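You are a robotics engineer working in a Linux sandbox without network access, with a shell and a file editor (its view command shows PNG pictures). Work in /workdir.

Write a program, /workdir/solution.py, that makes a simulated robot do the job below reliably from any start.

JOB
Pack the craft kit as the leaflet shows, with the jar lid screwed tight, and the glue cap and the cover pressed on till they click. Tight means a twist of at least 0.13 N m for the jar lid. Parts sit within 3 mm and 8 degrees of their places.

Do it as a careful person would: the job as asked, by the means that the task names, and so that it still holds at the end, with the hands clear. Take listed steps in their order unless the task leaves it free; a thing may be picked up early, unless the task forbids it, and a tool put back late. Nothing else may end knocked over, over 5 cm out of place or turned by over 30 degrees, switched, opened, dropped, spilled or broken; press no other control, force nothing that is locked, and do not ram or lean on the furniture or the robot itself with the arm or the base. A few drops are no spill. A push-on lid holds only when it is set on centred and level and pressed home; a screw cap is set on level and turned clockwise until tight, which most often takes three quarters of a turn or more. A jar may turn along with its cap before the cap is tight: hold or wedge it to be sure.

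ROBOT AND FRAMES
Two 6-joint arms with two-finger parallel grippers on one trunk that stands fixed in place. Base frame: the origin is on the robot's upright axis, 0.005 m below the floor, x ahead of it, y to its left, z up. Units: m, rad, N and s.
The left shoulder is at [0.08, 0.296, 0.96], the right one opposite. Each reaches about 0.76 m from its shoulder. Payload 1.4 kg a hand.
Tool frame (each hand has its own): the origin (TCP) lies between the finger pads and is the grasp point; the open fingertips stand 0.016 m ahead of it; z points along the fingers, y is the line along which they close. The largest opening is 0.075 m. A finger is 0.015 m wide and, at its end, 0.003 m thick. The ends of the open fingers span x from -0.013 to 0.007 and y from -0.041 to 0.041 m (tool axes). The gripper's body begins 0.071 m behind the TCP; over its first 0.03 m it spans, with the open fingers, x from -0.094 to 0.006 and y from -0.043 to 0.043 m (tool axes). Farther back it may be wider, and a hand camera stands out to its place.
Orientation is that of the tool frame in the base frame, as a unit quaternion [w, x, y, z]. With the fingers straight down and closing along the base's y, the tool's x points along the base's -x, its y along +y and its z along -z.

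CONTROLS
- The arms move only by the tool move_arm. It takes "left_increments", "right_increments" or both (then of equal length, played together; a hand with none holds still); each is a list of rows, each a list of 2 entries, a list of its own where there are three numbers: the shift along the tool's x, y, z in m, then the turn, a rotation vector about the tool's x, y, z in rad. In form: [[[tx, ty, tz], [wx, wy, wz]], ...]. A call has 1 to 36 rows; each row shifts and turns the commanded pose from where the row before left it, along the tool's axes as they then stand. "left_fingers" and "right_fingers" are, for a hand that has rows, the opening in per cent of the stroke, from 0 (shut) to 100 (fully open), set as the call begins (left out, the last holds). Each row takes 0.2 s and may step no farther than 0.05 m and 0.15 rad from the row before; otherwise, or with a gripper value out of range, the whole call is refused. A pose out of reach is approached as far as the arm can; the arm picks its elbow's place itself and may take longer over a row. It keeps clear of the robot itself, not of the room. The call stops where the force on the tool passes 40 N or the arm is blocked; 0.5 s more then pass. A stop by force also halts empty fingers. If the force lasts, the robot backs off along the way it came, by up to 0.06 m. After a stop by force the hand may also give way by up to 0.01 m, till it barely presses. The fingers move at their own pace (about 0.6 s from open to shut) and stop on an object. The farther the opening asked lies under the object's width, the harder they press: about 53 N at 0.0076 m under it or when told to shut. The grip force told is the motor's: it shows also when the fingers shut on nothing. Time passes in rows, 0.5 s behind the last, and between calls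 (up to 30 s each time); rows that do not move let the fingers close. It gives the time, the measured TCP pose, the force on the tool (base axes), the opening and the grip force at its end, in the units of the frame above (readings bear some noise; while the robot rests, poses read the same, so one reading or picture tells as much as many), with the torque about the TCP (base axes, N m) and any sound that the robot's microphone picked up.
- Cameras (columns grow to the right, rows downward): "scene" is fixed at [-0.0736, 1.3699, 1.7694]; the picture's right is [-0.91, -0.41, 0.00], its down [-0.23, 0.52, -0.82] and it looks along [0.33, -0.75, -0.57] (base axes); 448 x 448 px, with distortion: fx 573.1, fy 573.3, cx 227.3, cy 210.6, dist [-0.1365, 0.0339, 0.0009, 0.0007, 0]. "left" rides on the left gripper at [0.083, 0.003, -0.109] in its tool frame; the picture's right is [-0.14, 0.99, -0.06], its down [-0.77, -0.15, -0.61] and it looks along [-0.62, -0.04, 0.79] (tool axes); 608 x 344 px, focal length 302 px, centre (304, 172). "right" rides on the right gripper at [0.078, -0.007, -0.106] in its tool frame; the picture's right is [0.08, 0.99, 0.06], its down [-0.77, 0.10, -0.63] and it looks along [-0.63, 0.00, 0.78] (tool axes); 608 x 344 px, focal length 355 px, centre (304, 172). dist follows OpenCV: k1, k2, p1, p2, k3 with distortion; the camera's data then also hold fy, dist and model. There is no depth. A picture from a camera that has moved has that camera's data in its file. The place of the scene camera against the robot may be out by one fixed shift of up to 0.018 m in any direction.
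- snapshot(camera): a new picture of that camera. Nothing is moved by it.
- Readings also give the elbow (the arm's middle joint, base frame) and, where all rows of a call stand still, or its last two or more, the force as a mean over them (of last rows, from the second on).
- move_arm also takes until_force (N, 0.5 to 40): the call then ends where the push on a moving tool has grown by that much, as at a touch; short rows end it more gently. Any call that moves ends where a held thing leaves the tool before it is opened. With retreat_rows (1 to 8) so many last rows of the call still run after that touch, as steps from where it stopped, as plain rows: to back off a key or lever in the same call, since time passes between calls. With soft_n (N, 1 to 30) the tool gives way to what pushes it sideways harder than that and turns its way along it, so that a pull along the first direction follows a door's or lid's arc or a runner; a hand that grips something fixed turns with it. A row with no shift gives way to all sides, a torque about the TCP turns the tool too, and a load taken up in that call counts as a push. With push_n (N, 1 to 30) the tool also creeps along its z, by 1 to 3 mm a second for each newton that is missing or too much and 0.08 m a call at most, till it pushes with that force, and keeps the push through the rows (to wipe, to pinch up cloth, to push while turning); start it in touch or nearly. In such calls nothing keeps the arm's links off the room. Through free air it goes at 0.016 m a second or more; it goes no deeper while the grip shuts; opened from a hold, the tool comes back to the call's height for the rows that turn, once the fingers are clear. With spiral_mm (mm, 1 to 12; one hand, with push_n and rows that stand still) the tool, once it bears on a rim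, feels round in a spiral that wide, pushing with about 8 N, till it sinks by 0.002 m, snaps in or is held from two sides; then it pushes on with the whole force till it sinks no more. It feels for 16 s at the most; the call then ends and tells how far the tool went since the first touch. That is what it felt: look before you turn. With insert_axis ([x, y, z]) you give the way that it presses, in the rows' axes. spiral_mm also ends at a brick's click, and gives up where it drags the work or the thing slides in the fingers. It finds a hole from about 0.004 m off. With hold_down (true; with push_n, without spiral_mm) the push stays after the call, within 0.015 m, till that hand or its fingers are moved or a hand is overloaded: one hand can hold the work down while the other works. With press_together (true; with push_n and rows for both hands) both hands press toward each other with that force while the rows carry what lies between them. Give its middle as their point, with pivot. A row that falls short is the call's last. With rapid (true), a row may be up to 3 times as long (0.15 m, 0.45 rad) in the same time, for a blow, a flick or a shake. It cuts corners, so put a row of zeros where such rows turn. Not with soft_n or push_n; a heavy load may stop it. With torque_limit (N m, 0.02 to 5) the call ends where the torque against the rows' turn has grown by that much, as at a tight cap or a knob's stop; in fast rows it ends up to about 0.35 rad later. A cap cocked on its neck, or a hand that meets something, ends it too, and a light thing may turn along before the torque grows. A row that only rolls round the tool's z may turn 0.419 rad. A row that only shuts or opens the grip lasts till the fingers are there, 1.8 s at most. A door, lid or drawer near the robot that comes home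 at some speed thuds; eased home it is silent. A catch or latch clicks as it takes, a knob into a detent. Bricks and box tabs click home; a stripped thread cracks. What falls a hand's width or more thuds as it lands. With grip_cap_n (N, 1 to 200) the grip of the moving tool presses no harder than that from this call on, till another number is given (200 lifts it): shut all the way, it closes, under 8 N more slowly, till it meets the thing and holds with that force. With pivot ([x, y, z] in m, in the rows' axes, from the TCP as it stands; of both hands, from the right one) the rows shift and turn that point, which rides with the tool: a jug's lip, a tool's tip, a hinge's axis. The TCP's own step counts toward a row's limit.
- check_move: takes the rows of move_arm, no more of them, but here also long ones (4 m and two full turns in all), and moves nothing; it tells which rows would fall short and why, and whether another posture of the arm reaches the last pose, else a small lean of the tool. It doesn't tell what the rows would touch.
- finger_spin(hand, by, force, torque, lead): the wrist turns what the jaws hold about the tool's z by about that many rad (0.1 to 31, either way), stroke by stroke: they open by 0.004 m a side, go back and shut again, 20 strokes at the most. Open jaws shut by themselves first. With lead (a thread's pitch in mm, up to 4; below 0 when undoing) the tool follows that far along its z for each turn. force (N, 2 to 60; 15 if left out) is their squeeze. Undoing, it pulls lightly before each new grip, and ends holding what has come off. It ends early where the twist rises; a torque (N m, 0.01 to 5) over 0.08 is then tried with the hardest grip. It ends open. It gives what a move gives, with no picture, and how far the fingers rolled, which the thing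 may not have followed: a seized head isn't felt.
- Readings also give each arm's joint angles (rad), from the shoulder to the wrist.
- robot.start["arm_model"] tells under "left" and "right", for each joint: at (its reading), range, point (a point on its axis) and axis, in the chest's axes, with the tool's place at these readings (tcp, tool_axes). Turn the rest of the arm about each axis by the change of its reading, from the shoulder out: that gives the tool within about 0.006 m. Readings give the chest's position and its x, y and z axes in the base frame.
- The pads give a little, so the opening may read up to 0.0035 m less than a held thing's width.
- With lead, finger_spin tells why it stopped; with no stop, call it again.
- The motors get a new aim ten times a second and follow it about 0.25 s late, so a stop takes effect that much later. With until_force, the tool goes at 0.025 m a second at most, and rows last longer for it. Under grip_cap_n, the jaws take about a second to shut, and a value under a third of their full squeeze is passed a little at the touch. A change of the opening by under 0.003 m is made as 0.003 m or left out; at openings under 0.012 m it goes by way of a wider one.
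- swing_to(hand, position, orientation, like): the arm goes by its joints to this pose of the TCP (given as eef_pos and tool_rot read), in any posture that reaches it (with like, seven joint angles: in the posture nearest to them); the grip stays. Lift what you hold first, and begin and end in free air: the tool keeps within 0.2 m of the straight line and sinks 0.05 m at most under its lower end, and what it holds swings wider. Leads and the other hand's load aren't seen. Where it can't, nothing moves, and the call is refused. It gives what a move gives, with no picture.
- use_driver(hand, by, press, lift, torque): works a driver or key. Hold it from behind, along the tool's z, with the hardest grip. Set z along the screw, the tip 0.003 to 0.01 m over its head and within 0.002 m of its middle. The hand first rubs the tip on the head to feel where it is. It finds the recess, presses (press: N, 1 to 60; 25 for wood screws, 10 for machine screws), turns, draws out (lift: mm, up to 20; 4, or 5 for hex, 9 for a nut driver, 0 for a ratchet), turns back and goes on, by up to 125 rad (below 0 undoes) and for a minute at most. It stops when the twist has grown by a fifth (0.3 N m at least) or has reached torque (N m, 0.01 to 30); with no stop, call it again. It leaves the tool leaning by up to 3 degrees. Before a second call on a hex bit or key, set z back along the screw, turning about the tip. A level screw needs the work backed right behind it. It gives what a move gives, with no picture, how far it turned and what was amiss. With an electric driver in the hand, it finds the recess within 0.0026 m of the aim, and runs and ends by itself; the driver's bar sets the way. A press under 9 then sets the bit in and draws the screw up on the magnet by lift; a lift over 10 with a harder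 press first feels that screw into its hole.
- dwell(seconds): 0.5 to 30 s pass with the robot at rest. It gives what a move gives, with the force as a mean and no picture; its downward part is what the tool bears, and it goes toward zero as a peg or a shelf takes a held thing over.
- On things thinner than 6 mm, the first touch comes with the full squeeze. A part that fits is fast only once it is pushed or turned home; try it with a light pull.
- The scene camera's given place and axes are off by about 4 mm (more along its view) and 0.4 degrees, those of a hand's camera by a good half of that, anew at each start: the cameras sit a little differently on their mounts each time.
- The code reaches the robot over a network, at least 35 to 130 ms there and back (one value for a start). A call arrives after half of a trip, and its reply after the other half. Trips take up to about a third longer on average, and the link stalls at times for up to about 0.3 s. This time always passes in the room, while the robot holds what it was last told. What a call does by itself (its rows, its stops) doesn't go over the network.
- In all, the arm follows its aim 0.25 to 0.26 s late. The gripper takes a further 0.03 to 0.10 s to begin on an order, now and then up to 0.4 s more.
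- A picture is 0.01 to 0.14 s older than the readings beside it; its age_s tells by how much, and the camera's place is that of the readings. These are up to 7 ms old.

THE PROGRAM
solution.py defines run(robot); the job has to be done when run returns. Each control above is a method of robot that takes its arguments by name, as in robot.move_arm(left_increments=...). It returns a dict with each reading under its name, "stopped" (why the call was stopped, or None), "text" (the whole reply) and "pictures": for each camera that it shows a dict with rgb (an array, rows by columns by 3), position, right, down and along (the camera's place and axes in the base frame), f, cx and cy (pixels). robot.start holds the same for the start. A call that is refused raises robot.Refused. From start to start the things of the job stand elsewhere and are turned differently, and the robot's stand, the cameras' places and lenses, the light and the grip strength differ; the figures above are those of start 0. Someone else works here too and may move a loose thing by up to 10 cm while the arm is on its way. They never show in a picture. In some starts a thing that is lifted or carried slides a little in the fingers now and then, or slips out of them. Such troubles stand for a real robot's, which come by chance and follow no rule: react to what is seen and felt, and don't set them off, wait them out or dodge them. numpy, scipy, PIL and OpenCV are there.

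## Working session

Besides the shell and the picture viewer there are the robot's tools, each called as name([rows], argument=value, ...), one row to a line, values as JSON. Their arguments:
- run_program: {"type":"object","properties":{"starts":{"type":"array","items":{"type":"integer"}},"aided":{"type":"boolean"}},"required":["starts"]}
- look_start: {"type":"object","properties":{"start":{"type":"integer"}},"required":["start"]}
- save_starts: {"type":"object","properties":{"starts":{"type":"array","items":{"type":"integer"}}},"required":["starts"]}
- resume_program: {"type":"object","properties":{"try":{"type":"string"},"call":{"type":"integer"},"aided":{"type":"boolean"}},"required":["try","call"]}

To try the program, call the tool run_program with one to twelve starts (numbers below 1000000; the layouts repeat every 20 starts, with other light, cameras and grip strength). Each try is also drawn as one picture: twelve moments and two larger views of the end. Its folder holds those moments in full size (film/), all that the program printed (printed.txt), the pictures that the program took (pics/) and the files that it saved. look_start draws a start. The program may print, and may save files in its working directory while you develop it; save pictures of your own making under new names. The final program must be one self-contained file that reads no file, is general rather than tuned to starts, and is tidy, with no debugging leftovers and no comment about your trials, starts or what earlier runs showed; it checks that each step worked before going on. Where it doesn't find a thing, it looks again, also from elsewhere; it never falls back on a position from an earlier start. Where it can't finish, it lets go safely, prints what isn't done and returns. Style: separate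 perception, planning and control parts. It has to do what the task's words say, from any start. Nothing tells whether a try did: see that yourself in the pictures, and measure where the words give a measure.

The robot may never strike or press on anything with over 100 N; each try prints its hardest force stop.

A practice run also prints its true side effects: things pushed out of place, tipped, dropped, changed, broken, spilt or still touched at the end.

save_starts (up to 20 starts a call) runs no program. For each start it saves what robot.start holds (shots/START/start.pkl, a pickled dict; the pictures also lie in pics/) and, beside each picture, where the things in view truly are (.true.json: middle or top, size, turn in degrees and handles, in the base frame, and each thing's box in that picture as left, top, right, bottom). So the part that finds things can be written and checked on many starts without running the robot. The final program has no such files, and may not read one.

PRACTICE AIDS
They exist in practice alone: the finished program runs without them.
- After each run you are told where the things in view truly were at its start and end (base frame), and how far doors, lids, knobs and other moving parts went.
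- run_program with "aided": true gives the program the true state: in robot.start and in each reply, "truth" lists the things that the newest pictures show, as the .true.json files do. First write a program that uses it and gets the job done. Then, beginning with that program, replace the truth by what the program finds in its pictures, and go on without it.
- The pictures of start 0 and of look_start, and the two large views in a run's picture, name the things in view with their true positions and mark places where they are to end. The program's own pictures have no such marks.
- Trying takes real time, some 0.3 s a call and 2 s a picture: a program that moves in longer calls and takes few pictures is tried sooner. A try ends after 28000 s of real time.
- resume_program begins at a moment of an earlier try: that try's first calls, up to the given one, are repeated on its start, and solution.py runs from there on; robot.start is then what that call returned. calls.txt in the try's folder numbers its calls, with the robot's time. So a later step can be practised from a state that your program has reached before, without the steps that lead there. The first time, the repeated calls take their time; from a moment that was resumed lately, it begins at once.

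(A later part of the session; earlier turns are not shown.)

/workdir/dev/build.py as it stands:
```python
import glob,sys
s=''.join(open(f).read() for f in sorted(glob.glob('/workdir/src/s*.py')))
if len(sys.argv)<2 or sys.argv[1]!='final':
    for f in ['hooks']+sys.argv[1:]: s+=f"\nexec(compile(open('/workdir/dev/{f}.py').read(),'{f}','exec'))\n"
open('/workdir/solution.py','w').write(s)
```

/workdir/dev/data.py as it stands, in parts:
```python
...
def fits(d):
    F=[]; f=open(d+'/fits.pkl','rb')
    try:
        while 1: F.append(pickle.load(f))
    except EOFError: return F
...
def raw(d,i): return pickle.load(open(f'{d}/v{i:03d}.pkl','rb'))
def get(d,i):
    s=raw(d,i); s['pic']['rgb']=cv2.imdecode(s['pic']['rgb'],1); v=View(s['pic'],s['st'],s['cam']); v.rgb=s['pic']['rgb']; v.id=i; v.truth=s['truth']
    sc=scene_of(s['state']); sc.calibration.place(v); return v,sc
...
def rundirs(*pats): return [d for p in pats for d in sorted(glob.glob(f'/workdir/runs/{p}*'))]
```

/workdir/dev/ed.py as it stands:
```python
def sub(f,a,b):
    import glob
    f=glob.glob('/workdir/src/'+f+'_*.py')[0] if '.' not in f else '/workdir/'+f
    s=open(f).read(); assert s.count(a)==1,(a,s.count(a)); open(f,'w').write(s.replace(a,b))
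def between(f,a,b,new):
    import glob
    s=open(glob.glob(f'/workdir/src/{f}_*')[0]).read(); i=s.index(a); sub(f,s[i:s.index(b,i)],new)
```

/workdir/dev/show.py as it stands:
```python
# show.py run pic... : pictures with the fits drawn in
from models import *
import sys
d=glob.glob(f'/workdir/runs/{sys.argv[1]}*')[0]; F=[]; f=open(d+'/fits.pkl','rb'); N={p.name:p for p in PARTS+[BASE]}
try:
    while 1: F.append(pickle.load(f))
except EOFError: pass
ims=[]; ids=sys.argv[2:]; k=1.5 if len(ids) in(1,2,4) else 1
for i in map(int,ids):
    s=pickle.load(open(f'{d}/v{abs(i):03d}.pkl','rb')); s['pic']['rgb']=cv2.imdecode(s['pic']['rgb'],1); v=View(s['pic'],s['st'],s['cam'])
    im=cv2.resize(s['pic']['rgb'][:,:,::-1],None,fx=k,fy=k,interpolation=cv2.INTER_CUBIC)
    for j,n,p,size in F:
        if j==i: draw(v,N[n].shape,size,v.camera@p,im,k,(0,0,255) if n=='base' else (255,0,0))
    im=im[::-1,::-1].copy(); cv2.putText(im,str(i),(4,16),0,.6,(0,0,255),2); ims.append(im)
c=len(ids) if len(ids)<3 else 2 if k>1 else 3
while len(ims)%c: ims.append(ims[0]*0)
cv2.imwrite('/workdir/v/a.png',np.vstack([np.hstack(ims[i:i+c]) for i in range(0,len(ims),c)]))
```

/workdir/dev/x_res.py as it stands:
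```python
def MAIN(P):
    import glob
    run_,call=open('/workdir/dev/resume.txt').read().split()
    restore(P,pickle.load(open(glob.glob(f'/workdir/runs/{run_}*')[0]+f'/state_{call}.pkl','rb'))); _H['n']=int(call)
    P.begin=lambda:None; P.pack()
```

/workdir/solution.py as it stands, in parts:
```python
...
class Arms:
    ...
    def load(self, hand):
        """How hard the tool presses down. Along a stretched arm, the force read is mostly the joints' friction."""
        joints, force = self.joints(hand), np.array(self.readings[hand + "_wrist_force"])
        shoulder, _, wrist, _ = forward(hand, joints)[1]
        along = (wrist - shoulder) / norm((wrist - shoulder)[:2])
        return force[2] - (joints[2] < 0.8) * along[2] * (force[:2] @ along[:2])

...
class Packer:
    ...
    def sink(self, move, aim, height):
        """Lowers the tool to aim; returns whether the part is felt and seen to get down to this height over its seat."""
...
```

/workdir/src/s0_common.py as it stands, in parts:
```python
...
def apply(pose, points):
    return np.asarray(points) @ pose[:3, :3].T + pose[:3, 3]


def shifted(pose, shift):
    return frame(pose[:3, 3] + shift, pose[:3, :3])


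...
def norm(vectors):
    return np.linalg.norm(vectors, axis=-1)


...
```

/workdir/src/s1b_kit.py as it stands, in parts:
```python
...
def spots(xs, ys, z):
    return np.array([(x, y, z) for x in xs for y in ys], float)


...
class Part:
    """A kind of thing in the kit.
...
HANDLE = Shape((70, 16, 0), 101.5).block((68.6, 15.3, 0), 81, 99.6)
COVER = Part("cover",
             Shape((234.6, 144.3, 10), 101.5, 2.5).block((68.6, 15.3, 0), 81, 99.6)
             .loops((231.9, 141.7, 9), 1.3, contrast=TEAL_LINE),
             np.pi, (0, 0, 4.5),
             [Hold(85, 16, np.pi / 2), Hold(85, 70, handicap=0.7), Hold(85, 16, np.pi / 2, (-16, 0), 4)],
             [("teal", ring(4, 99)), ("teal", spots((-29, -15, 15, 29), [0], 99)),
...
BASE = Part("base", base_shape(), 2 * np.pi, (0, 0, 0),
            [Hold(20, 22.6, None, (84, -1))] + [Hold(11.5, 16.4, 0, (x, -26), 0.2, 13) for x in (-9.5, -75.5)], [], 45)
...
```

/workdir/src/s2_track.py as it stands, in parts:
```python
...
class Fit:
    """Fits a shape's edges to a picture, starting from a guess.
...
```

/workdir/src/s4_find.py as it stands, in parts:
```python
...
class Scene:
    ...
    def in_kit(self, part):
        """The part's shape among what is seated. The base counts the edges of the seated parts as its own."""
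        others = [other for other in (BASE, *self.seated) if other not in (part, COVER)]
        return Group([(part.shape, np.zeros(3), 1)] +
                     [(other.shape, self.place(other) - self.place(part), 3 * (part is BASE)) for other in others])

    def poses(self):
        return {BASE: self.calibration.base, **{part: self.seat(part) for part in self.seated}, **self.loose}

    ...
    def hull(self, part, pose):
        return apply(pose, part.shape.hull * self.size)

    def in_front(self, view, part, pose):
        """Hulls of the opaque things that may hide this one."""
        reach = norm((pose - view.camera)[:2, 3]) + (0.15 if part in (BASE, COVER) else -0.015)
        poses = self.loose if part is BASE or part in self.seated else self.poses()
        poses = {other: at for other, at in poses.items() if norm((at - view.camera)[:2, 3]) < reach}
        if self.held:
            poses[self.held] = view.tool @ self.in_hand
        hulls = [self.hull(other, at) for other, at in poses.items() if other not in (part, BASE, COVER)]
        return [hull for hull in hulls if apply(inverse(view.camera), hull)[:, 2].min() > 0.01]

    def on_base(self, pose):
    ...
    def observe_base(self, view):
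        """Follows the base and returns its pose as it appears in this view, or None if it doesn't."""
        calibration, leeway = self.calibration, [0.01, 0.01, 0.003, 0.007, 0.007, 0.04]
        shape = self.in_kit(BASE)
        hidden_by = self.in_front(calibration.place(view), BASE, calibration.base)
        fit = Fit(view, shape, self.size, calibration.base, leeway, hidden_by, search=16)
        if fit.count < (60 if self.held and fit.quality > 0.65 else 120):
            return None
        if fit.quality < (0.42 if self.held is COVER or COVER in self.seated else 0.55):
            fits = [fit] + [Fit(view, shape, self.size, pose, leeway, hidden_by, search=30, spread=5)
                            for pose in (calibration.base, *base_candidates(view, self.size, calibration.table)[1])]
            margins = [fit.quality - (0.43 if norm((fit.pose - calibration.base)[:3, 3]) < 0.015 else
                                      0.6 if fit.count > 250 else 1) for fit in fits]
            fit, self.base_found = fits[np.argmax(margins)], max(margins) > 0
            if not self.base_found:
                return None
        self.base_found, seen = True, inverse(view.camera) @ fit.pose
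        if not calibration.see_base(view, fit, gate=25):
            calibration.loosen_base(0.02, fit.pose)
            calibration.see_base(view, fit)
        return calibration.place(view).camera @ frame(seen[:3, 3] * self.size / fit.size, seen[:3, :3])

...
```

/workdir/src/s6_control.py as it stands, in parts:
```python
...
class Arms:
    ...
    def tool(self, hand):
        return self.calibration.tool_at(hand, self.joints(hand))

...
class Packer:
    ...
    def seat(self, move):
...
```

```bash
cd /workdir/dev; n=$(grep -n "MOVE @587" ../runs/039*/log.txt | cut -d: -f1); m=$(grep -n "SETBACK" ../runs/039*/log.txt | head -1| cut -d: -f1); ./ctx 039_start160 "$((n+12)),$m" "cover|base"
```

```text
 #595 move l n3 t1010.3 [475.7 278. 841.1] F [-4.3 0.7 0.2] Mz -0.01 o 0.0148 {'grip_cap_n': 45} 
 fit 52 cover q0.75 c0.29 sh0.42 n176 [ 0.4 -0. -0.3 -0. 0. -0. ]
 fit 52 cover q0.75 c0.29 sh0.42 n176 [ 0. -0. -0. -0. -0. 0.]
 #597 move l n8 t1012.7 [476.6 277.7 864.2] F [ 0.4 0.7 -2.5] Mz 0.02 o 0.0148 
 fit 53 cover q0.77 c0.29 sh0.42 n176 [-0.2 0.1 0.5 0. -0. 0. ]
 fit 53 cover q0.77 c0.29 sh0.42 n175 [-0. 0.1 0.5 0. -0.1 0. ]
 #599 move l n17 t1017.0 [395.7 62. 921.4] F [-4.1 3. -2.6] Mz 0.06 o 0.0148 
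 fit 54 base q0.51 c1.00 sh0.42 n616 [-1. 1.1 -0.1 0.2 -0.3 -0.2]
 fit 54 cover q0.73 c0.77 sh0.42 n174 [-0.1 -0.5 -0.2 0. 0.1 0. ]
 fit 54 cover q0.74 c0.77 sh0.42 n174 [-0.1 -0.3 -0.2 0.1 0.1 -0. ]
 gauge [-0.6 -3. 75.6 -0.3 0.4 0.1] TRUE [ 1.9 -1.1] z[ 74.7 171.7] tilt0 yaw0.0
 #601 move l n2 t1018.5 [396.3 65.1 917.4] F [ 4.1 -3.7 -1. ] Mz 0.0 o 0.0148 uf 
 fit 55 base q0.48 c1.00 sh0.44 n650 [ 0.2 1.7 0.6 0.1 -0.3 -0.1]
 fit 55 cover q0.75 c0.76 sh0.42 n174 [-0. 0.1 -0. 0. -0. 0. ]
 fit 55 cover q0.75 c0.76 sh0.42 n174 [-0. 0.1 -0. -0. -0. 0. ]
 gauge [-0.4 0. 70.9 0.1 -0.1 -0.2] TRUE [-0.1 -1. ] z[ 69.7 167.7] tilt0 yaw0.0
 fit 56 base q0.47 c1.00 sh0.44 n645 [ 0.3 1.6 0.6 0.1 -0.3 -0.1]
 fit 56 cover q0.74 c0.75 sh0.42 n174 [ 0. 0.1 -0. 0. 0. 0. ]
 fit 56 cover q0.74 c0.75 sh0.42 n174 [-0. 0.2 0. 0.1 0. 0. ]
 gauge [-0.4 0.2 70.9 0.1 -0.1 -0.2] TRUE [-0.1 -1. ] z[ 69.7 167.7] tilt0 yaw0.0
 #604 move l n15 t1023.0 [396.9 64. 862.1] F [-0.2 -0.1 -0.6] Mz 0.02 o 0.0148 uf 
 fit 57 base q0.45 c1.00 sh0.43 n619 [-0.4 0.6 -1.2 -0.2 -0.3 -0.1]
 gauge [ 0.6 0.5 17.4 0.5 0. -0.1] TRUE [0. 0.] z[ 14.7 113.7] tilt1 yaw0.0
 #606 move l n2 t1024.3 [395.6 64.6 858.8] F [ 4.2 -4.4 -1.4] Mz -0.02 o 0.0148 uf 
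 fit 58 base q0.42 c1.00 sh0.43 n613 [-0.2 0.5 -0.2 -0.1 -0.4 0.1]
 fit 58 base q0.37 c1.00 sh0.43 n614 [-1.4 2. 2.8 0.1 0.4 -0.3]
SETBACK lost sight of the cover or its seat
```

```bash
cd /workdir/dev; python - <<'E'
import re,glob
out=[]
for d in sorted(glob.glob('/workdir/runs/0[23]*_start*')):
    if int(d.split('/')[-1][:3])<28: continue
    try: L=open(d+'/log.txt').read()
    except: continue
    k=L.rfind('cover seat')
    if k<0: continue
    seg=L[k:]; seg=seg[seg.find('gauge')-400:]; q={}
    for m in re.finditer(r'fit (\d+) base q([\d.]+)',seg): q.setdefault(m[1],float(m[2]))
    out.append(f"{d[-3:]}:{min(q.values()):.2f}")
print(*out)
E
sed -n '40,84p' ../src/s2_track.py; python show.py 039 58 -58
```

```text
104:0.53 111:0.45 113:0.54 115:0.49 116:0.51 117:0.49 119:0.47 120:0.49 121:0.58 122:0.49 123:0.44 125:0.46 127:0.50 132:0.45 134:0.49 138:0.53 146:0.47 149:0.48 151:0.47 152:0.47 153:0.53 154:0.50 155:0.46 156:0.54 157:0.47 158:0.46 159:0.44 160:0.44
    def mask_without(self, hulls):
        mask = self.free.copy()
        for hull in hulls:
            self.blank(mask, hull, 3)
        return mask

    def within(self, pixels, mask):
        height, width = mask.shape
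        x, y = pixels[..., 0] + 0.5, pixels[..., 1] + 0.5
        inside = (x > 4) & (x < width - 4) & (y > 4) & (y < height - 4)
        return inside & (mask[(y * inside).astype(int), (x * inside).astype(int)] > 0)

    def edge_pixels(self, points, tangents):
        pixels = self.pixels(points)
        along = unit(self.pixels(points + 1e-4 * tangents) - pixels)
        return pixels, along[..., ::-1] * [1, -1]

    def nearest_edges(self, pixels, normals, contrasts, spread):
        """For each pixel: the offset of the likeliest edge along its normal, and a weight."""
        reach = max(2.5, np.ceil(2.5 * spread)) + 3
        offsets = np.arange(-reach, reach + 0.1, 0.5)
        line = pixels[:, None] + offsets[:, None] * normals[:, None]
        own = sum(sample(self.image, line + k * normals[:, None, ::-1] * [1, -1]) for k in (-0.7, 0.7)) / 2
        profile, count = own.copy(), np.ones(len(own))
        for k in (-2, -1, 1, 2):
            alike = (norm(np.roll(pixels, k, 0) - pixels) < 9) & ((np.roll(normals, k, 0) * normals).sum(1) > 0.8)
            profile[alike] += np.roll(own, k, 0)[alike]
            count += alike
        profile /= count[:, None, None]
        tinted = np.einsum("npc,nc->np", profile, contrasts[:, :3])
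        slope = np.select([contrasts[:, 3:] > 0, contrasts.any(1, keepdims=True)],
                          [tinted[:, 6:-6] - np.maximum(tinted[:, :-12], tinted[:, 12:]),
                           tinted[:, 7:-5] - tinted[:, 5:-7]], norm(profile[:, 7:-5] - profile[:, 5:-7]))
        before, here, after, offsets = slope[:, :-2], np.maximum(slope[:, 1:-1], 0), slope[:, 2:], offsets[7:-7]
        score = here / (here + 5) * np.exp(-0.5 * (offsets / spread) ** 2) * ((here >= before) & (here > after))
        best = np.arange(len(pixels)), score.argmax(1)
        curve = np.minimum(before[best] - 2 * here[best] + after[best], -1e-6)
        return offsets[best[1]] + np.clip(0.25 * (before[best] - after[best]) / curve, -0.5, 0.5), score[best]

    def edge_field(self):
        """Edge strength and direction per pixel, as a vector of the doubled angle."""
        gx, gy = cv2.Sobel(self.image, -1, 1, 0) / 8, cv2.Sobel(self.image, -1, 0, 1) / 8
        xx, xy, yy = (np.einsum("ijc,ijc->ij", a, b) for a, b in ((gx, gx), (gx, gy), (gy, gy)))
        return cv2.GaussianBlur(np.dstack([xx - yy, 2 * xy]) * (self.free / (xx + yy + 16))[..., None], (0, 0), 1.5)
```

View /workdir/v/a.png

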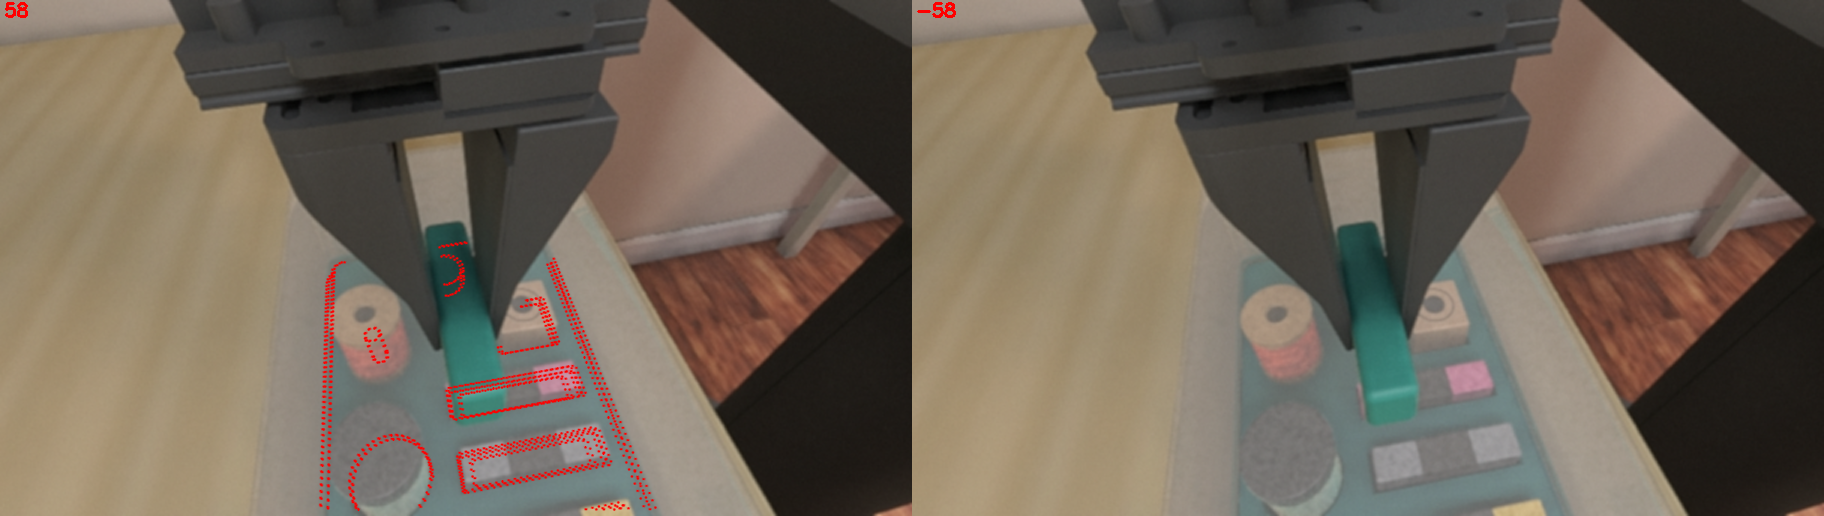

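```bash
cd /workdir/dev; cat > e_.py <<'E'
from ed import *
sub('s4','''        hulls = [self.hull(other, at) for other, at in poses.items() if other not in (part, BASE, COVER)]
''','''        hulls = [apply(at, HANDLE_HULL * self.size) if other is COVER else self.hull(other, at)
                 for other, at in poses.items() if other not in (part, BASE)]
''')
sub('s4','''            poses[self.held] = view.tool @ self.in_hand
''','''            poses[self.held] = view.tool @ self.in_hand
        elif COVER in self.seated:
            poses[COVER] = self.seat(COVER)
''')
sub('s1b','COVER = Part(','HANDLE_HULL = np.vstack([spots((-35, 35), (-8, 8), z) for z in (81, 100)])\nCOVER = Part(')
sub('s4','''        if fit.quality < (0.42 if self.held is COVER or COVER in self.seated else 0.55):
''','''        hazy = self.held is COVER or COVER in self.seated
        if fit.quality < (0.45 if hazy else 0.55):
''')
sub('s4','''            margins = [fit.quality - (0.43 if norm(''','''            margins = [fit.quality - (0.43 - 0.06 * hazy if norm(''')
E
python e_.py; cat > t_x.py <<'E'
from data import *
np.set_printoptions(suppress=True,precision=1,linewidth=200)
Q=[];W=[]
for d in rundirs('039','031_start159','029_start123','029_start132','031_start155'):
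    for i in sorted({f[0] for f in fits(d) if f[1]=='base'}):
        if raw(d,i)['state']['held']!='cover': continue
        v,sc=get(d,i); C=sc.calibration
        if norm((v.tool@sc.in_hand-C.base)[:2,3])>0.02: continue
        lw=[0.01, 0.01, 0.003, 0.007, 0.007, 0.04]; hb=sc.in_front(v,BASE,C.base)
        Q.append(Fit(v,sc.in_kit(BASE),sc.size,C.base,lw,hb,search=16).quality)
        W+=[Fit(v,sc.in_kit(BASE),sc.size,shifted(C.base,s),lw,hb,search=16).quality for s in ((.03,0,0),(0,.033,0),(-.03,-.03,0))]
print(np.sort(Q).round(2).tolist()[:12],np.sort(W).round(2).tolist()[-12:],np.median(W))
E
python t_x.py
```

```text
[0.45, 0.45, 0.46, 0.47, 0.48, 0.48, 0.49, 0.49, 0.49, 0.49, 0.5, 0.51] [0.37, 0.38, 0.38, 0.39, 0.4, 0.41, 0.41, 0.42, 0.42, 0.43, 0.44, 0.45] 0.3012477280518846
```

```bash
cd /workdir/dev
python build.py; python -c "import ast;ast.parse(open('/workdir/solution.py').read())"
```

```text
(no output)
```

run_program(starts=[180,170,163,167,174,178,161,162,164,165,166,168], aided=true)

```text
start 180: the program ran to its end; ended at 1114 s after 661 calls; force stops 1, the hardest at 40 N; side effects: none; picture: runs/040_start180/film.png
truly, at the start (base frame, m): kit base middle [0.588, 0.074, 0.764], turned -92.0 degrees; chalk pastel middle [0.464, 0.04, 0.752], turned -100.0 degrees; chalk pastel middle [0.415, -0.121, 0.752], turned 105.0 degrees; chalk pastel middle [0.414, 0.426, 0.752], turned 3.0 degrees; chalk pastel middle [0.472, 0.243, 0.752], turned -157.0 degrees; glue bottle middle [0.67, 0.228, 0.773], turned 165.0 degrees; glitter jar middle [0.417, 0.175, 0.765], turned -108.0 degrees; yarn spool middle [0.345, 0.202, 0.765], turned -150.0 degrees; sticker roll middle [0.47, -0.014, 0.754], turned 114.0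 degrees; stamp block middle [0.578, 0.331, 0.758], turned -127.0 degrees; bottle cap middle [0.363, -0.214, 0.754], turned -15.0 degrees; jar lid middle [0.78, -0.135, 0.75], turned 38.0 degrees; kit cover middle [0.546, -0.215, 0.793], turned -65.0 degrees; venus ball middle [0.359, 0.626, 0.77], turned -89.0 degrees; saturn ball middle [0.442, 0.638, 0.774], turned -89.0 degrees
truly, at the end (base frame, m): kit base middle [0.395, 0.056, 0.764], turned -85.0 degrees; chalk pastel middle [0.363, 0.14, 0.762], turned -85.0 degrees; chalk pastel middle [0.366, 0.109, 0.762], turned -85.0 degrees; chalk pastel middle [0.369, 0.078, 0.762], turned 95.0 degrees; chalk pastel middle [0.371, 0.047, 0.762], turned -85.0 degrees; glue bottle middle [0.426, 0.139, 0.783], turned 126.0 degrees; glitter jar middle [0.431, 0.079, 0.775], turned -139.0 degrees; yarn spool middle [0.436, 0.02, 0.781], turned 162.0 degrees; sticker roll middle [0.401, -0.024, 0.771], turned 113.0 degrees; stamp block middle [0.361, 0.01, 0.767], turned 95.0 degrees; bottle cap middle [0.426, 0.139, 0.807], turned 29.0 degrees; jar lid middle [0.431, 0.079, 0.793], turned 6.0 degrees; kit cover middle [0.395, 0.056, 0.798], turned 95.0 degrees
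stopped in row 16 (right hand): the force on the tool passed its limit at 40 N (the readings are from after the stop); the commanded pose is now the measured one
the cover isn't where it was

start 170: the program ran to its end; ended at 856 s after 552 calls; force stops 0; side effects: none; picture: runs/040_start170/film.png
truly, at the start (base frame, m): kit base middle [0.517, -0.05, 0.762], turned -91.0 degrees; chalk pastel middle [0.369, -0.134, 0.75], turned 132.0 degrees; chalk pastel middle [0.333, -0.265, 0.75], turned -46.0 degrees; chalk pastel middle [0.486, 0.182, 0.75], turned 173.0 degrees; chalk pastel middle [0.635, -0.148, 0.75], turned -28.0 degrees; glue bottle middle [0.386, -0.432, 0.772], turned 36.0 degrees; glitter jar middle [0.646, -0.056, 0.763], turned -103.0 degrees; yarn spool middle [0.406, 0.261, 0.763], turned -49.0 degrees; sticker roll middle [0.357, -0.062, 0.752], turned 43.0 degrees; stamp block middle [0.417, 0.079, 0.756], turned 46.0 degrees; bottle cap middle [0.431, -0.273, 0.752], turned 143.0 degrees; jar lid middle [0.343, 0.035, 0.748], turned 124.0 degrees; kit cover middle [0.623, -0.411, 0.792], turned -122.0 degrees
truly, at the end (base frame, m): kit base middle [0.455, -0.252, 0.762], turned -103.0 degrees; chalk pastel middle [0.45, -0.161, 0.76], turned 76.0 degrees; chalk pastel middle [0.443, -0.192, 0.76], turned -103.0 degrees; chalk pastel middle [0.436, -0.223, 0.76], turned 77.0 degrees; chalk pastel middle [0.429, -0.254, 0.76], turned -103.0 degrees; glue bottle middle [0.511, -0.182, 0.781], turned 72.0 degrees; glitter jar middle [0.497, -0.241, 0.773], turned 131.0 degrees; yarn spool middle [0.483, -0.3, 0.779], turned -106.0 degrees; sticker roll middle [0.435, -0.33, 0.769], turned -89.0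 degrees; stamp block middle [0.407, -0.285, 0.765], turned -14.0 degrees; bottle cap middle [0.511, -0.182, 0.806], turned 156.0 degrees; jar lid middle [0.497, -0.241, 0.792], turned -157.0 degrees; kit cover middle [0.455, -0.252, 0.797], turned -104.0 degrees; venus ball middle [0.453, 0.546, 0.768], turned -85.0 degrees
the glitter jar isn't where it was

start 163: the program ran to its end; ended at 872 s after 573 calls; force stops 0; side effects: none; picture: runs/040_start163/film.png
truly, at the start (base frame, m): kit base middle [0.554, -0.046, 0.751], turned -105.0 degrees; chalk pastel middle [0.544, 0.186, 0.738], turned -51.0 degrees; chalk pastel middle [0.772, 0.232, 0.738], turned 174.0 degrees; chalk pastel middle [0.36, 0.039, 0.738], turned 139.0 degrees; chalk pastel middle [0.415, -0.063, 0.738], turned 1.0 degrees; glue bottle middle [0.466, 0.218, 0.76], turned 70.0 degrees; glitter jar middle [0.389, 0.314, 0.752], turned -26.0 degrees; yarn spool middle [0.455, 0.042, 0.751], turned -99.0 degrees; sticker roll middle [0.384, 0.173, 0.741], turned -115.0 degrees; stamp block middle [0.602, 0.125, 0.744], turned -82.0 degrees; bottle cap middle [0.413, -0.215, 0.741], turned 177.0 degrees; jar lid middle [0.572, 0.293, 0.736], turned 102.0 degrees; kit cover middle [0.548, -0.411, 0.779], turned -13.0 degrees; neptune ball middle [0.468, 0.659, 0.759], turned -66.0 degrees; saturn ball middle [0.553, 0.554, 0.761], turned -93.0 degrees; jupiter ball middle [0.638, 0.549, 0.766], turned -93.0 degrees
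truly, at the end (base frame, m): kit base middle [0.372, 0.011, 0.751], turned -94.0 degrees; chalk pastel middle [0.353, 0.099, 0.748], turned -94.0 degrees; chalk pastel middle [0.351, 0.068, 0.748], turned -94.0 degrees; chalk pastel middle [0.35, 0.036, 0.748], turned -94.0 degrees; chalk pastel middle [0.348, 0.005, 0.748], turned -94.0 degrees; glue bottle middle [0.415, 0.089, 0.769], turned 54.0 degrees; glitter jar middle [0.41, 0.03, 0.761], turned -75.0 degrees; yarn spool middle [0.408, -0.029, 0.767], turned -152.0 degrees; sticker roll middle [0.365, -0.068, 0.757], turned -164.0 degrees; stamp block middle [0.332, -0.03, 0.753], turned 176.0 degrees; bottle cap middle [0.415, 0.089, 0.793], turned -158.0 degrees; jar lid middle [0.41, 0.03, 0.779], turned -64.0 degrees; kit cover middle [0.372, 0.011, 0.784], turned 87.0 degrees
the yellow chalk has moved
the jar lid has moved

start 167: the program ran to its end; ended at 988 s after 626 calls; force stops 0; side effects: none; picture: runs/040_start167/film.png
truly, at the start (base frame, m): kit base middle [0.481, 0.108, 0.753], turned 118.0 degrees; chalk pastel middle [0.421, 0.299, 0.741], turned 169.0 degrees; chalk pastel middle [0.624, 0.021, 0.741], turned -36.0 degrees; chalk pastel middle [0.233, 0.213, 0.741], turned -49.0 degrees; chalk pastel middle [0.33, 0.29, 0.741], turned 49.0 degrees; glue bottle middle [0.404, -0.096, 0.763], turned -102.0 degrees; glitter jar middle [0.303, 0.053, 0.754], turned -116.0 degrees; yarn spool middle [0.291, 0.179, 0.754], turned -110.0 degrees; sticker roll middle [0.544, 0.351, 0.743], turned -66.0 degrees; stamp block middle [0.558, 0.255, 0.747], turned -150.0 degrees; bottle cap middle [0.534, -0.111, 0.743], turned -7.0 degrees; jar lid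 middle [0.654, -0.097, 0.739], turned -171.0 degrees; kit cover middle [0.767, -0.322, 0.783], turned 121.0 degrees; jupiter ball middle [0.242, 0.531, 0.768], turned -21.0 degrees
truly, at the end (base frame, m): kit base middle [0.421, 0.05, 0.753], turned 92.0 degrees; chalk pastel middle [0.45, -0.038, 0.751], turned 92.0 degrees; chalk pastel middle [0.449, -0.005, 0.751], turned 92.0 degrees; chalk pastel middle [0.447, 0.027, 0.751], turned -88.0 degrees; chalk pastel middle [0.445, 0.059, 0.751], turned 92.0 degrees; glue bottle middle [0.385, -0.033, 0.772], turned -120.0 degrees; glitter jar middle [0.383, 0.028, 0.764], turned -153.0 degrees; yarn spool middle [0.38, 0.088, 0.771], turned -105.0 degrees; sticker roll middle [0.418, 0.132, 0.76], turned -3.0 degrees; stamp block middle [0.458, 0.095, 0.756], turned -178.0 degrees; bottle cap middle [0.385, -0.033, 0.797], turned 9.0 degrees; jar lid middle [0.383, 0.028, 0.783], turned 14.0 degrees; kit cover middle [0.421, 0.05, 0.788], turned 91.0 degrees; saturn ball middle [0.155, 0.466, 0.763], turned -51.0 degrees; jupiter ball middle [0.242, 0.531, 0.768], turned -21.0 degrees; sun ball middle [0.106, 0.597, 0.772], turned -102.0 degrees
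the fingers missed the jar lid
the jar lid has moved
the fingers missed the jar lid
the cover didn't come along

start 174: the program ran to its end; ended at 944 s after 595 calls; force stops 0; side effects: none; picture: runs/040_start174/film.png
truly, at the start (base frame, m): kit base middle [0.523, 0.056, 0.764], turned -79.0 degrees; chalk pastel middle [0.697, 0.106, 0.751], turned 3.0 degrees; chalk pastel middle [0.486, -0.156, 0.751], turned -30.0 degrees; chalk pastel middle [0.671, 0.267, 0.751], turned 14.0 degrees; chalk pastel middle [0.443, 0.333, 0.751], turned -59.0 degrees; glue bottle middle [0.365, 0.337, 0.773], turned -33.0 degrees; glitter jar middle [0.482, 0.202, 0.765], turned -79.0 degrees; yarn spool middle [0.385, 0.199, 0.764], turned -137.0 degrees; sticker roll middle [0.546, 0.275, 0.753], turned -34.0 degrees; stamp block middle [0.503, -0.348, 0.757], turned -153.0 degrees; bottle cap middle [0.373, 0.103, 0.753], turned -172.0 degrees; jar lid middle [0.713, 0.019, 0.749], turned -48.0 degrees; kit cover middle [0.684, -0.294, 0.793], turned -69.0 degrees
truly, at the end (base frame, m): kit base middle [0.408, 0.034, 0.764], turned -71.0 degrees; chalk pastel middle [0.355, 0.111, 0.761], turned 109.0 degrees; chalk pastel middle [0.366, 0.08, 0.761], turned -71.0 degrees; chalk pastel middle [0.377, 0.049, 0.761], turned 109.0 degrees; chalk pastel middle [0.387, 0.019, 0.761], turned -71.0 degrees; glue bottle middle [0.418, 0.125, 0.783], turned -30.0 degrees; glitter jar middle [0.438, 0.068, 0.774], turned 161.0 degrees; yarn spool middle [0.459, 0.01, 0.781], turned -165.0 degrees; sticker roll middle [0.434, -0.044, 0.77], turned -82.0 degrees; stamp block middle [0.386, -0.021, 0.767], turned -161.0 degrees; bottle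 cap middle [0.418, 0.125, 0.808], turned -166.0 degrees; jar lid middle [0.438, 0.068, 0.793], turned 96.0 degrees; kit cover middle [0.408, 0.034, 0.798], turned 109.0 degrees

start 178: the program ran to its end; ended at 938 s after 599 calls; force stops 0; side effects: none; picture: runs/040_start178/film.png
truly, at the start (base frame, m): kit base middle [0.495, 0.14, 0.764], turned -37.0 degrees; chalk pastel middle [0.691, 0.133, 0.752], turned 119.0 degrees; chalk pastel middle [0.515, -0.231, 0.752], turned -118.0 degrees; chalk pastel middle [0.71, 0.017, 0.752], turned 36.0 degrees; chalk pastel middle [0.546, -0.111, 0.752], turned -164.0 degrees; glue bottle middle [0.352, 0.333, 0.774], turned -147.0 degrees; glitter jar middle [0.401, 0.057, 0.765], turned -148.0 degrees; yarn spool middle [0.456, -0.136, 0.765], turned -21.0 degrees; sticker roll middle [0.276, 0.159, 0.754], turned -147.0 degrees; stamp block middle [0.386, -0.032, 0.758], turned -8.0 degrees; bottle cap middle [0.274, 0.329, 0.754], turned -119.0 degrees; jar lid middle [0.18, 0.225, 0.75], turned -131.0 degrees; kit cover middle [0.747, -0.151, 0.794], turned -171.0 degrees; leaflet middle [0.734, 0.307, 0.872], turned -48.0 degrees
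truly, at the end (base frame, m): kit base middle [0.389, 0.024, 0.764], turned -49.0 degrees; chalk pastel middle [0.312, 0.076, 0.761], turned 131.0 degrees; chalk pastel middle [0.333, 0.051, 0.761], turned -49.0 degrees; chalk pastel middle [0.354, 0.027, 0.761], turned 131.0 degrees; chalk pastel middle [0.374, 0.002, 0.761], turned -49.0 degrees; glue bottle middle [0.365, 0.112, 0.783], turned -140.0 degrees; glitter jar middle [0.405, 0.066, 0.775], turned 167.0 degrees; yarn spool middle [0.445, 0.02, 0.782], turned -1.0 degrees; sticker roll middle [0.441, -0.038, 0.771], turned -144.0 degrees; stamp block middle [0.388, -0.034, 0.767], turned -49.0 degrees; bottle cap middle [0.365, 0.112, 0.808], turned -109.0 degrees; jar lid middle [0.405, 0.066, 0.794], turned 89.0 degrees; kit cover middle [0.389, 0.024, 0.799], turned -50.0 degrees
the hand doesn't get to its place
stopped in row 7 (left hand): the held thing left the tool; the commanded pose is now the measured one
the orange chalk has moved

start 161: the program ran to its end; ended at 928 s after 614 calls; force stops 0; side effects: none; picture: runs/040_start161/film.png
truly, at the start (base frame, m): kit base middle [0.67, 0.086, 0.75], turned 104.0 degrees; chalk pastel middle [0.457, 0.024, 0.737], turned -156.0 degrees; chalk pastel middle [0.414, -0.068, 0.737], turned -64.0 degrees; chalk pastel middle [0.431, 0.273, 0.737], turned 19.0 degrees; chalk pastel middle [0.641, 0.495, 0.737], turned 26.0 degrees; glue bottle middle [0.596, 0.356, 0.759], turned -99.0 degrees; glitter jar middle [0.58, 0.266, 0.751], turned 36.0 degrees; yarn spool middle [0.401, 0.384, 0.75], turned -160.0 degrees; sticker roll middle [0.504, 0.316, 0.74], turned 36.0 degrees; stamp block middle [0.457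, 0.208, 0.743], turned 38.0 degrees; bottle cap middle [0.442, 0.106, 0.74], turned -85.0 degrees; jar lid middle [0.383, -0.127, 0.736], turned -29.0 degrees; kit cover middle [0.582, -0.214, 0.778], turned 106.0 degrees; venus ball middle [0.447, 0.707, 0.756], turned -97.0 degrees; saturn ball middle [0.508, 0.712, 0.76], turned -86.0 degrees; neptune ball middle [0.412, 0.796, 0.758], turned -117.0 degrees
truly, at the end (base frame, m): kit base middle [0.446, 0.034, 0.75], turned 81.0 degrees; chalk pastel middle [0.457, -0.055, 0.747], turned -99.0 degrees; chalk pastel middle [0.462, -0.024, 0.747], turned -99.0 degrees; chalk pastel middle [0.466, 0.006, 0.747], turned 81.0 degrees; chalk pastel middle [0.471, 0.038, 0.747], turned -99.0 degrees; glue bottle middle [0.396, -0.038, 0.768], turned -147.0 degrees; glitter jar middle [0.405, 0.02, 0.76], turned 101.0 degrees; yarn spool middle [0.414, 0.078, 0.766], turned 141.0 degrees; sticker roll middle [0.459, 0.112, 0.756], turned 14.0 degrees; stamp block middle [0.489, 0.07, 0.753], turned -9.0 degrees; bottle cap middle [0.396, -0.038, 0.792], turned -148.0 degrees; jar lid middle [0.405, 0.02, 0.778], turned 77.0 degrees; kit cover middle [0.446, 0.034, 0.783], turned 81.0 degrees
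the orange chalk can't be lined up

start 162: the program ran to its end; ended at 964 s after 626 calls; force stops 0; side effects: none; picture: runs/040_start162/film.png
truly, at the start (base frame, m): kit base middle [0.583, -0.236, 0.753], turned -96.0 degrees; chalk pastel middle [0.593, 0.182, 0.741], turned 132.0 degrees; chalk pastel middle [0.376, -0.089, 0.741], turned 176.0 degrees; chalk pastel middle [0.589, 0.271, 0.741], turned -14.0 degrees; chalk pastel middle [0.503, -0.015, 0.741], turned -39.0 degrees; glue bottle middle [0.431, -0.175, 0.762], turned -92.0 degrees; glitter jar middle [0.491, 0.155, 0.754], turned 180.0 degrees; yarn spool middle [0.392, -0.269, 0.754], turned 132.0 degrees; sticker roll middle [0.714, -0.361, 0.743], turned -72.0 degrees; stamp block middle [0.472, 0.047, 0.746], turned 129.0 degrees; bottle cap middle [0.68, -0.081, 0.743], turned 85.0 degrees; jar lid middle [0.415, -0.388, 0.739], turned 176.0 degrees; kit cover middle [0.477, -0.506, 0.782], turned -12.0 degrees; venus ball middle [0.533, 0.451, 0.759], turned -104.0 degrees; neptune ball middle [0.509, 0.583, 0.762], turned -127.0 degrees; saturn ball middle [0.594, 0.457, 0.763], turned -97.0 degrees
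truly, at the end (base frame, m): kit base middle [0.441, -0.3, 0.753], turned -95.0 degrees; chalk pastel middle [0.423, -0.211, 0.75], turned 85.0 degrees; chalk pastel middle [0.42, -0.242, 0.75], turned 85.0 degrees; chalk pastel middle [0.418, -0.273, 0.75], turned -95.0 degrees; chalk pastel middle [0.417, -0.304, 0.75], turned -95.0 degrees; glue bottle middle [0.485, -0.222, 0.772], turned -99.0 degrees; glitter jar middle [0.48, -0.282, 0.764], turned 89.0 degrees; yarn spool middle [0.476, -0.341, 0.77], turned 120.0 degrees; sticker roll middle [0.435, -0.379, 0.759], turned -159.0 degrees; stamp block middle [0.4, -0.339, 0.756], turned 85.0 degrees; bottle cap middle [0.485, -0.222, 0.796], turned 87.0 degrees; jar lid middle [0.48, -0.282, 0.782], turned 12.0 degrees; kit cover middle [0.441, -0.3, 0.787], turned 86.0 degrees; venus ball middle [0.533, 0.451, 0.759], turned -104.0 degrees
the grey chalk has moved
the glue cap isn't where it was

start 164: the program ran to its end; ended at 908 s after 586 calls; force stops 0; side effects: none; picture: runs/040_start164/film.png
truly, at the start (base frame, m): kit base middle [0.612, 0.111, 0.765], turned 10.0 degrees; chalk pastel middle [0.658, 0.359, 0.753], turned -168.0 degrees; chalk pastel middle [0.521, 0.261, 0.753], turned 99.0 degrees; chalk pastel middle [0.431, 0.079, 0.753], turned -91.0 degrees; chalk pastel middle [0.395, 0.152, 0.753], turned 123.0 degrees; glue bottle middle [0.597, 0.229, 0.774], turned -161.0 degrees; glitter jar middle [0.436, 0.26, 0.766], turned -138.0 degrees; yarn spool middle [0.56, -0.446, 0.766], turned -168.0 degrees; sticker roll middle [0.414, -0.141, 0.755], turned 144.0 degrees; stamp block middle [0.465, 0.362, 0.759], turned -171.0 degrees; bottle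 cap middle [0.446, 0.181, 0.755], turned -48.0 degrees; jar lid middle [0.512, -0.159, 0.751], turned 85.0 degrees; kit cover middle [0.631, -0.258, 0.794], turned -62.0 degrees; venus ball middle [0.456, 0.593, 0.771], turned -99.0 degrees; saturn ball middle [0.537, 0.561, 0.775], turned -88.0 degrees
truly, at the end (base frame, m): kit base middle [0.428, 0.011, 0.765], turned 10.0 degrees; chalk pastel middle [0.347, -0.029, 0.763], turned 10.0 degrees; chalk pastel middle [0.377, -0.023, 0.763], turned 10.0 degrees; chalk pastel middle [0.408, -0.017, 0.763], turned 10.0 degrees; chalk pastel middle [0.439, -0.013, 0.763], turned 10.0 degrees; glue bottle middle [0.342, 0.034, 0.784], turned 166.0 degrees; glitter jar middle [0.401, 0.045, 0.776], turned 120.0 degrees; yarn spool middle [0.459, 0.055, 0.782], turned -139.0 degrees; sticker roll middle [0.506, 0.024, 0.772], turned -173.0 degrees; stamp block middle [0.476, -0.02, 0.768], turned -170.0 degrees; bottle cap middle [0.342, 0.034, 0.808], turned -74.0 degrees; jar lid middle [0.401, 0.045, 0.794], turned 49.0 degrees; kit cover middle [0.428, 0.011, 0.799], turned 10.0 degrees
the grey chalk has moved
the jar lid isn't where it was

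start 165: the program ran to its end; ended at 784 s after 489 calls; force stops 0; side effects: none; picture: runs/040_start165/film.png
truly, at the start (base frame, m): kit base middle [0.503, -0.013, 0.752], turned -167.0 degrees; chalk pastel middle [0.327, 0.002, 0.74], turned 116.0 degrees; chalk pastel middle [0.429, -0.195, 0.74], turned -124.0 degrees; chalk pastel middle [0.343, 0.072, 0.74], turned -122.0 degrees; chalk pastel middle [0.299, 0.201, 0.74], turned 121.0 degrees; glue bottle middle [0.387, 0.363, 0.761], turned 113.0 degrees; glitter jar middle [0.646, -0.13, 0.753], turned 131.0 degrees; yarn spool middle [0.627, 0.141, 0.752], turned 134.0 degrees; sticker roll middle [0.533, 0.372, 0.742], turned -45.0 degrees; stamp block middle [0.422, 0.1, 0.745], turned 132.0 degrees; bottle cap middle [0.531, -0.225, 0.742], turned -46.0 degrees; jar lid middle [0.497, -0.134, 0.738], turned -4.0 degrees; kit cover middle [0.602, -0.323, 0.781], turned -137.0 degrees
truly, at the end (base frame, m): kit base middle [0.393, -0.036, 0.752], turned -168.0 degrees; chalk pastel middle [0.473, 0.007, 0.749], turned 12.0 degrees; chalk pastel middle [0.442, 0.0, 0.749], turned 12.0 degrees; chalk pastel middle [0.411, -0.006, 0.749], turned -168.0 degrees; chalk pastel middle [0.382, -0.014, 0.749], turned 12.0 degrees; glue bottle middle [0.479, -0.057, 0.771], turned 68.0 degrees; glitter jar middle [0.421, -0.069, 0.763], turned 136.0 degrees; yarn spool middle [0.363, -0.082, 0.769], turned 61.0 degrees; sticker roll middle [0.315, -0.052, 0.758], turned -126.0 degrees; stamp block middle [0.344, -0.008, 0.755], turned -168.0 degrees; bottle cap middle [0.479, -0.057, 0.795], turned -168.0 degrees; jar lid middle [0.421, -0.069, 0.781], turned 173.0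 degrees; kit cover middle [0.393, -0.036, 0.786], turned -168.0 degrees
the orange chalk isn't where it was

start 166: the program ran to its end; ended at 801 s after 508 calls; force stops 0; side effects: none; picture: runs/040_start166/film.png
truly, at the start (base frame, m): kit base middle [0.497, 0.026, 0.767], turned -136.0 degrees; chalk pastel middle [0.522, 0.196, 0.755], turned 6.0 degrees; chalk pastel middle [0.388, 0.413, 0.755], turned -123.0 degrees; chalk pastel middle [0.361, 0.239, 0.755], turned 172.0 degrees; chalk pastel middle [0.287, -0.067, 0.755], turned -83.0 degrees; glue bottle middle [0.362, -0.269, 0.776], turned 129.0 degrees; glitter jar middle [0.347, 0.14, 0.768], turned -109.0 degrees; yarn spool middle [0.608, 0.163, 0.768], turned 56.0 degrees; sticker roll middle [0.406, -0.213, 0.757], turned -19.0 degrees; stamp block middle [0.591, 0.311, 0.761], turned -56.0 degrees; bottle cap middle [0.46, 0.188, 0.757], turned -178.0 degrees; jar lid middle [0.267, 0.385, 0.753], turned 83.0 degrees; kit cover middle [0.564, -0.295, 0.795], turned 141.0 degrees
truly, at the end (base frame, m): kit base middle [0.37, -0.051, 0.767], turned -110.0 degrees; chalk pastel middle [0.376, 0.037, 0.764], turned 70.0 degrees; chalk pastel middle [0.366, 0.008, 0.764], turned -110.0 degrees; chalk pastel middle [0.356, -0.021, 0.764], turned -110.0 degrees; chalk pastel middle [0.345, -0.05, 0.764], turned -110.0 degrees; glue bottle middle [0.432, 0.01, 0.785], turned 160.0 degrees; glitter jar middle [0.411, -0.045, 0.777], turned -161.0 degrees; yarn spool middle [0.392, -0.1, 0.783], turned 4.0 degrees; sticker roll middle [0.342, -0.124, 0.773], turned 66.0 degrees; stamp block middle [0.321, -0.077, 0.77], turned 160.0 degrees; bottle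 cap middle [0.432, 0.01, 0.809], turned 172.0 degrees; jar lid middle [0.411, -0.045, 0.795], turned -110.0 degrees; kit cover middle [0.37, -0.051, 0.8], turned -110.0 degrees

start 168: the program ran to its end; ended at 836 s after 528 calls; force stops 0; side effects: none; picture: runs/040_start168/film.png
truly, at the start (base frame, m): kit base middle [0.503, -0.023, 0.757], turned 168.0 degrees; chalk pastel middle [0.306, 0.157, 0.744], turned -162.0 degrees; chalk pastel middle [0.567, 0.191, 0.744], turned -142.0 degrees; chalk pastel middle [0.407, -0.262, 0.744], turned -117.0 degrees; chalk pastel middle [0.468, 0.386, 0.744], turned -4.0 degrees; glue bottle middle [0.479, 0.139, 0.767], turned -164.0 degrees; glitter jar middle [0.319, -0.105, 0.758], turned -11.0 degrees; yarn spool middle [0.572, 0.082, 0.758], turned 97.0 degrees; sticker roll middle [0.668, 0.281, 0.747], turned 55.0 degrees; stamp block middle [0.309, 0.048, 0.75], turned -71.0 degrees; bottle cap middle [0.4, -0.306, 0.747], turned -30.0 degrees; jar lid middle [0.632, 0.2, 0.742], turned -96.0 degrees; kit cover middle [0.596, -0.358, 0.788], turned 131.0 degrees; venus ball middle [0.395, 0.639, 0.762], turned -116.0 degrees; saturn ball middle [0.459, 0.648, 0.766], turned -122.0 degrees; earth ball middle [0.517, 0.678, 0.763], turned -77.0 degrees
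truly, at the end (base frame, m): kit base middle [0.448, -0.029, 0.757], turned 156.0 degrees; chalk pastel middle [0.542, -0.042, 0.754], turned 156.0 degrees; chalk pastel middle [0.512, -0.028, 0.754], turned 156.0 degrees; chalk pastel middle [0.481, -0.015, 0.754], turned -24.0 degrees; chalk pastel middle [0.451, -0.002, 0.754], turned -24.0 degrees; glue bottle middle [0.51, -0.099, 0.777], turned -172.0 degrees; glitter jar middle [0.451, -0.075, 0.768], turned -50.0 degrees; yarn spool middle [0.395, -0.05, 0.775], turned 78.0 degrees; sticker roll middle [0.372, 0.005, 0.764], turned -2.0 degrees; stamp block middle [0.423, 0.025, 0.76], turned -24.0 degrees; bottle cap middle [0.51, -0.099, 0.802], turned -171.0 degrees; jar lid middle [0.451, -0.075, 0.787], turned 95.0 degrees; kit cover middle [0.448, -0.029, 0.793], turned 156.0 degrees
the yellow chalk has moved
```

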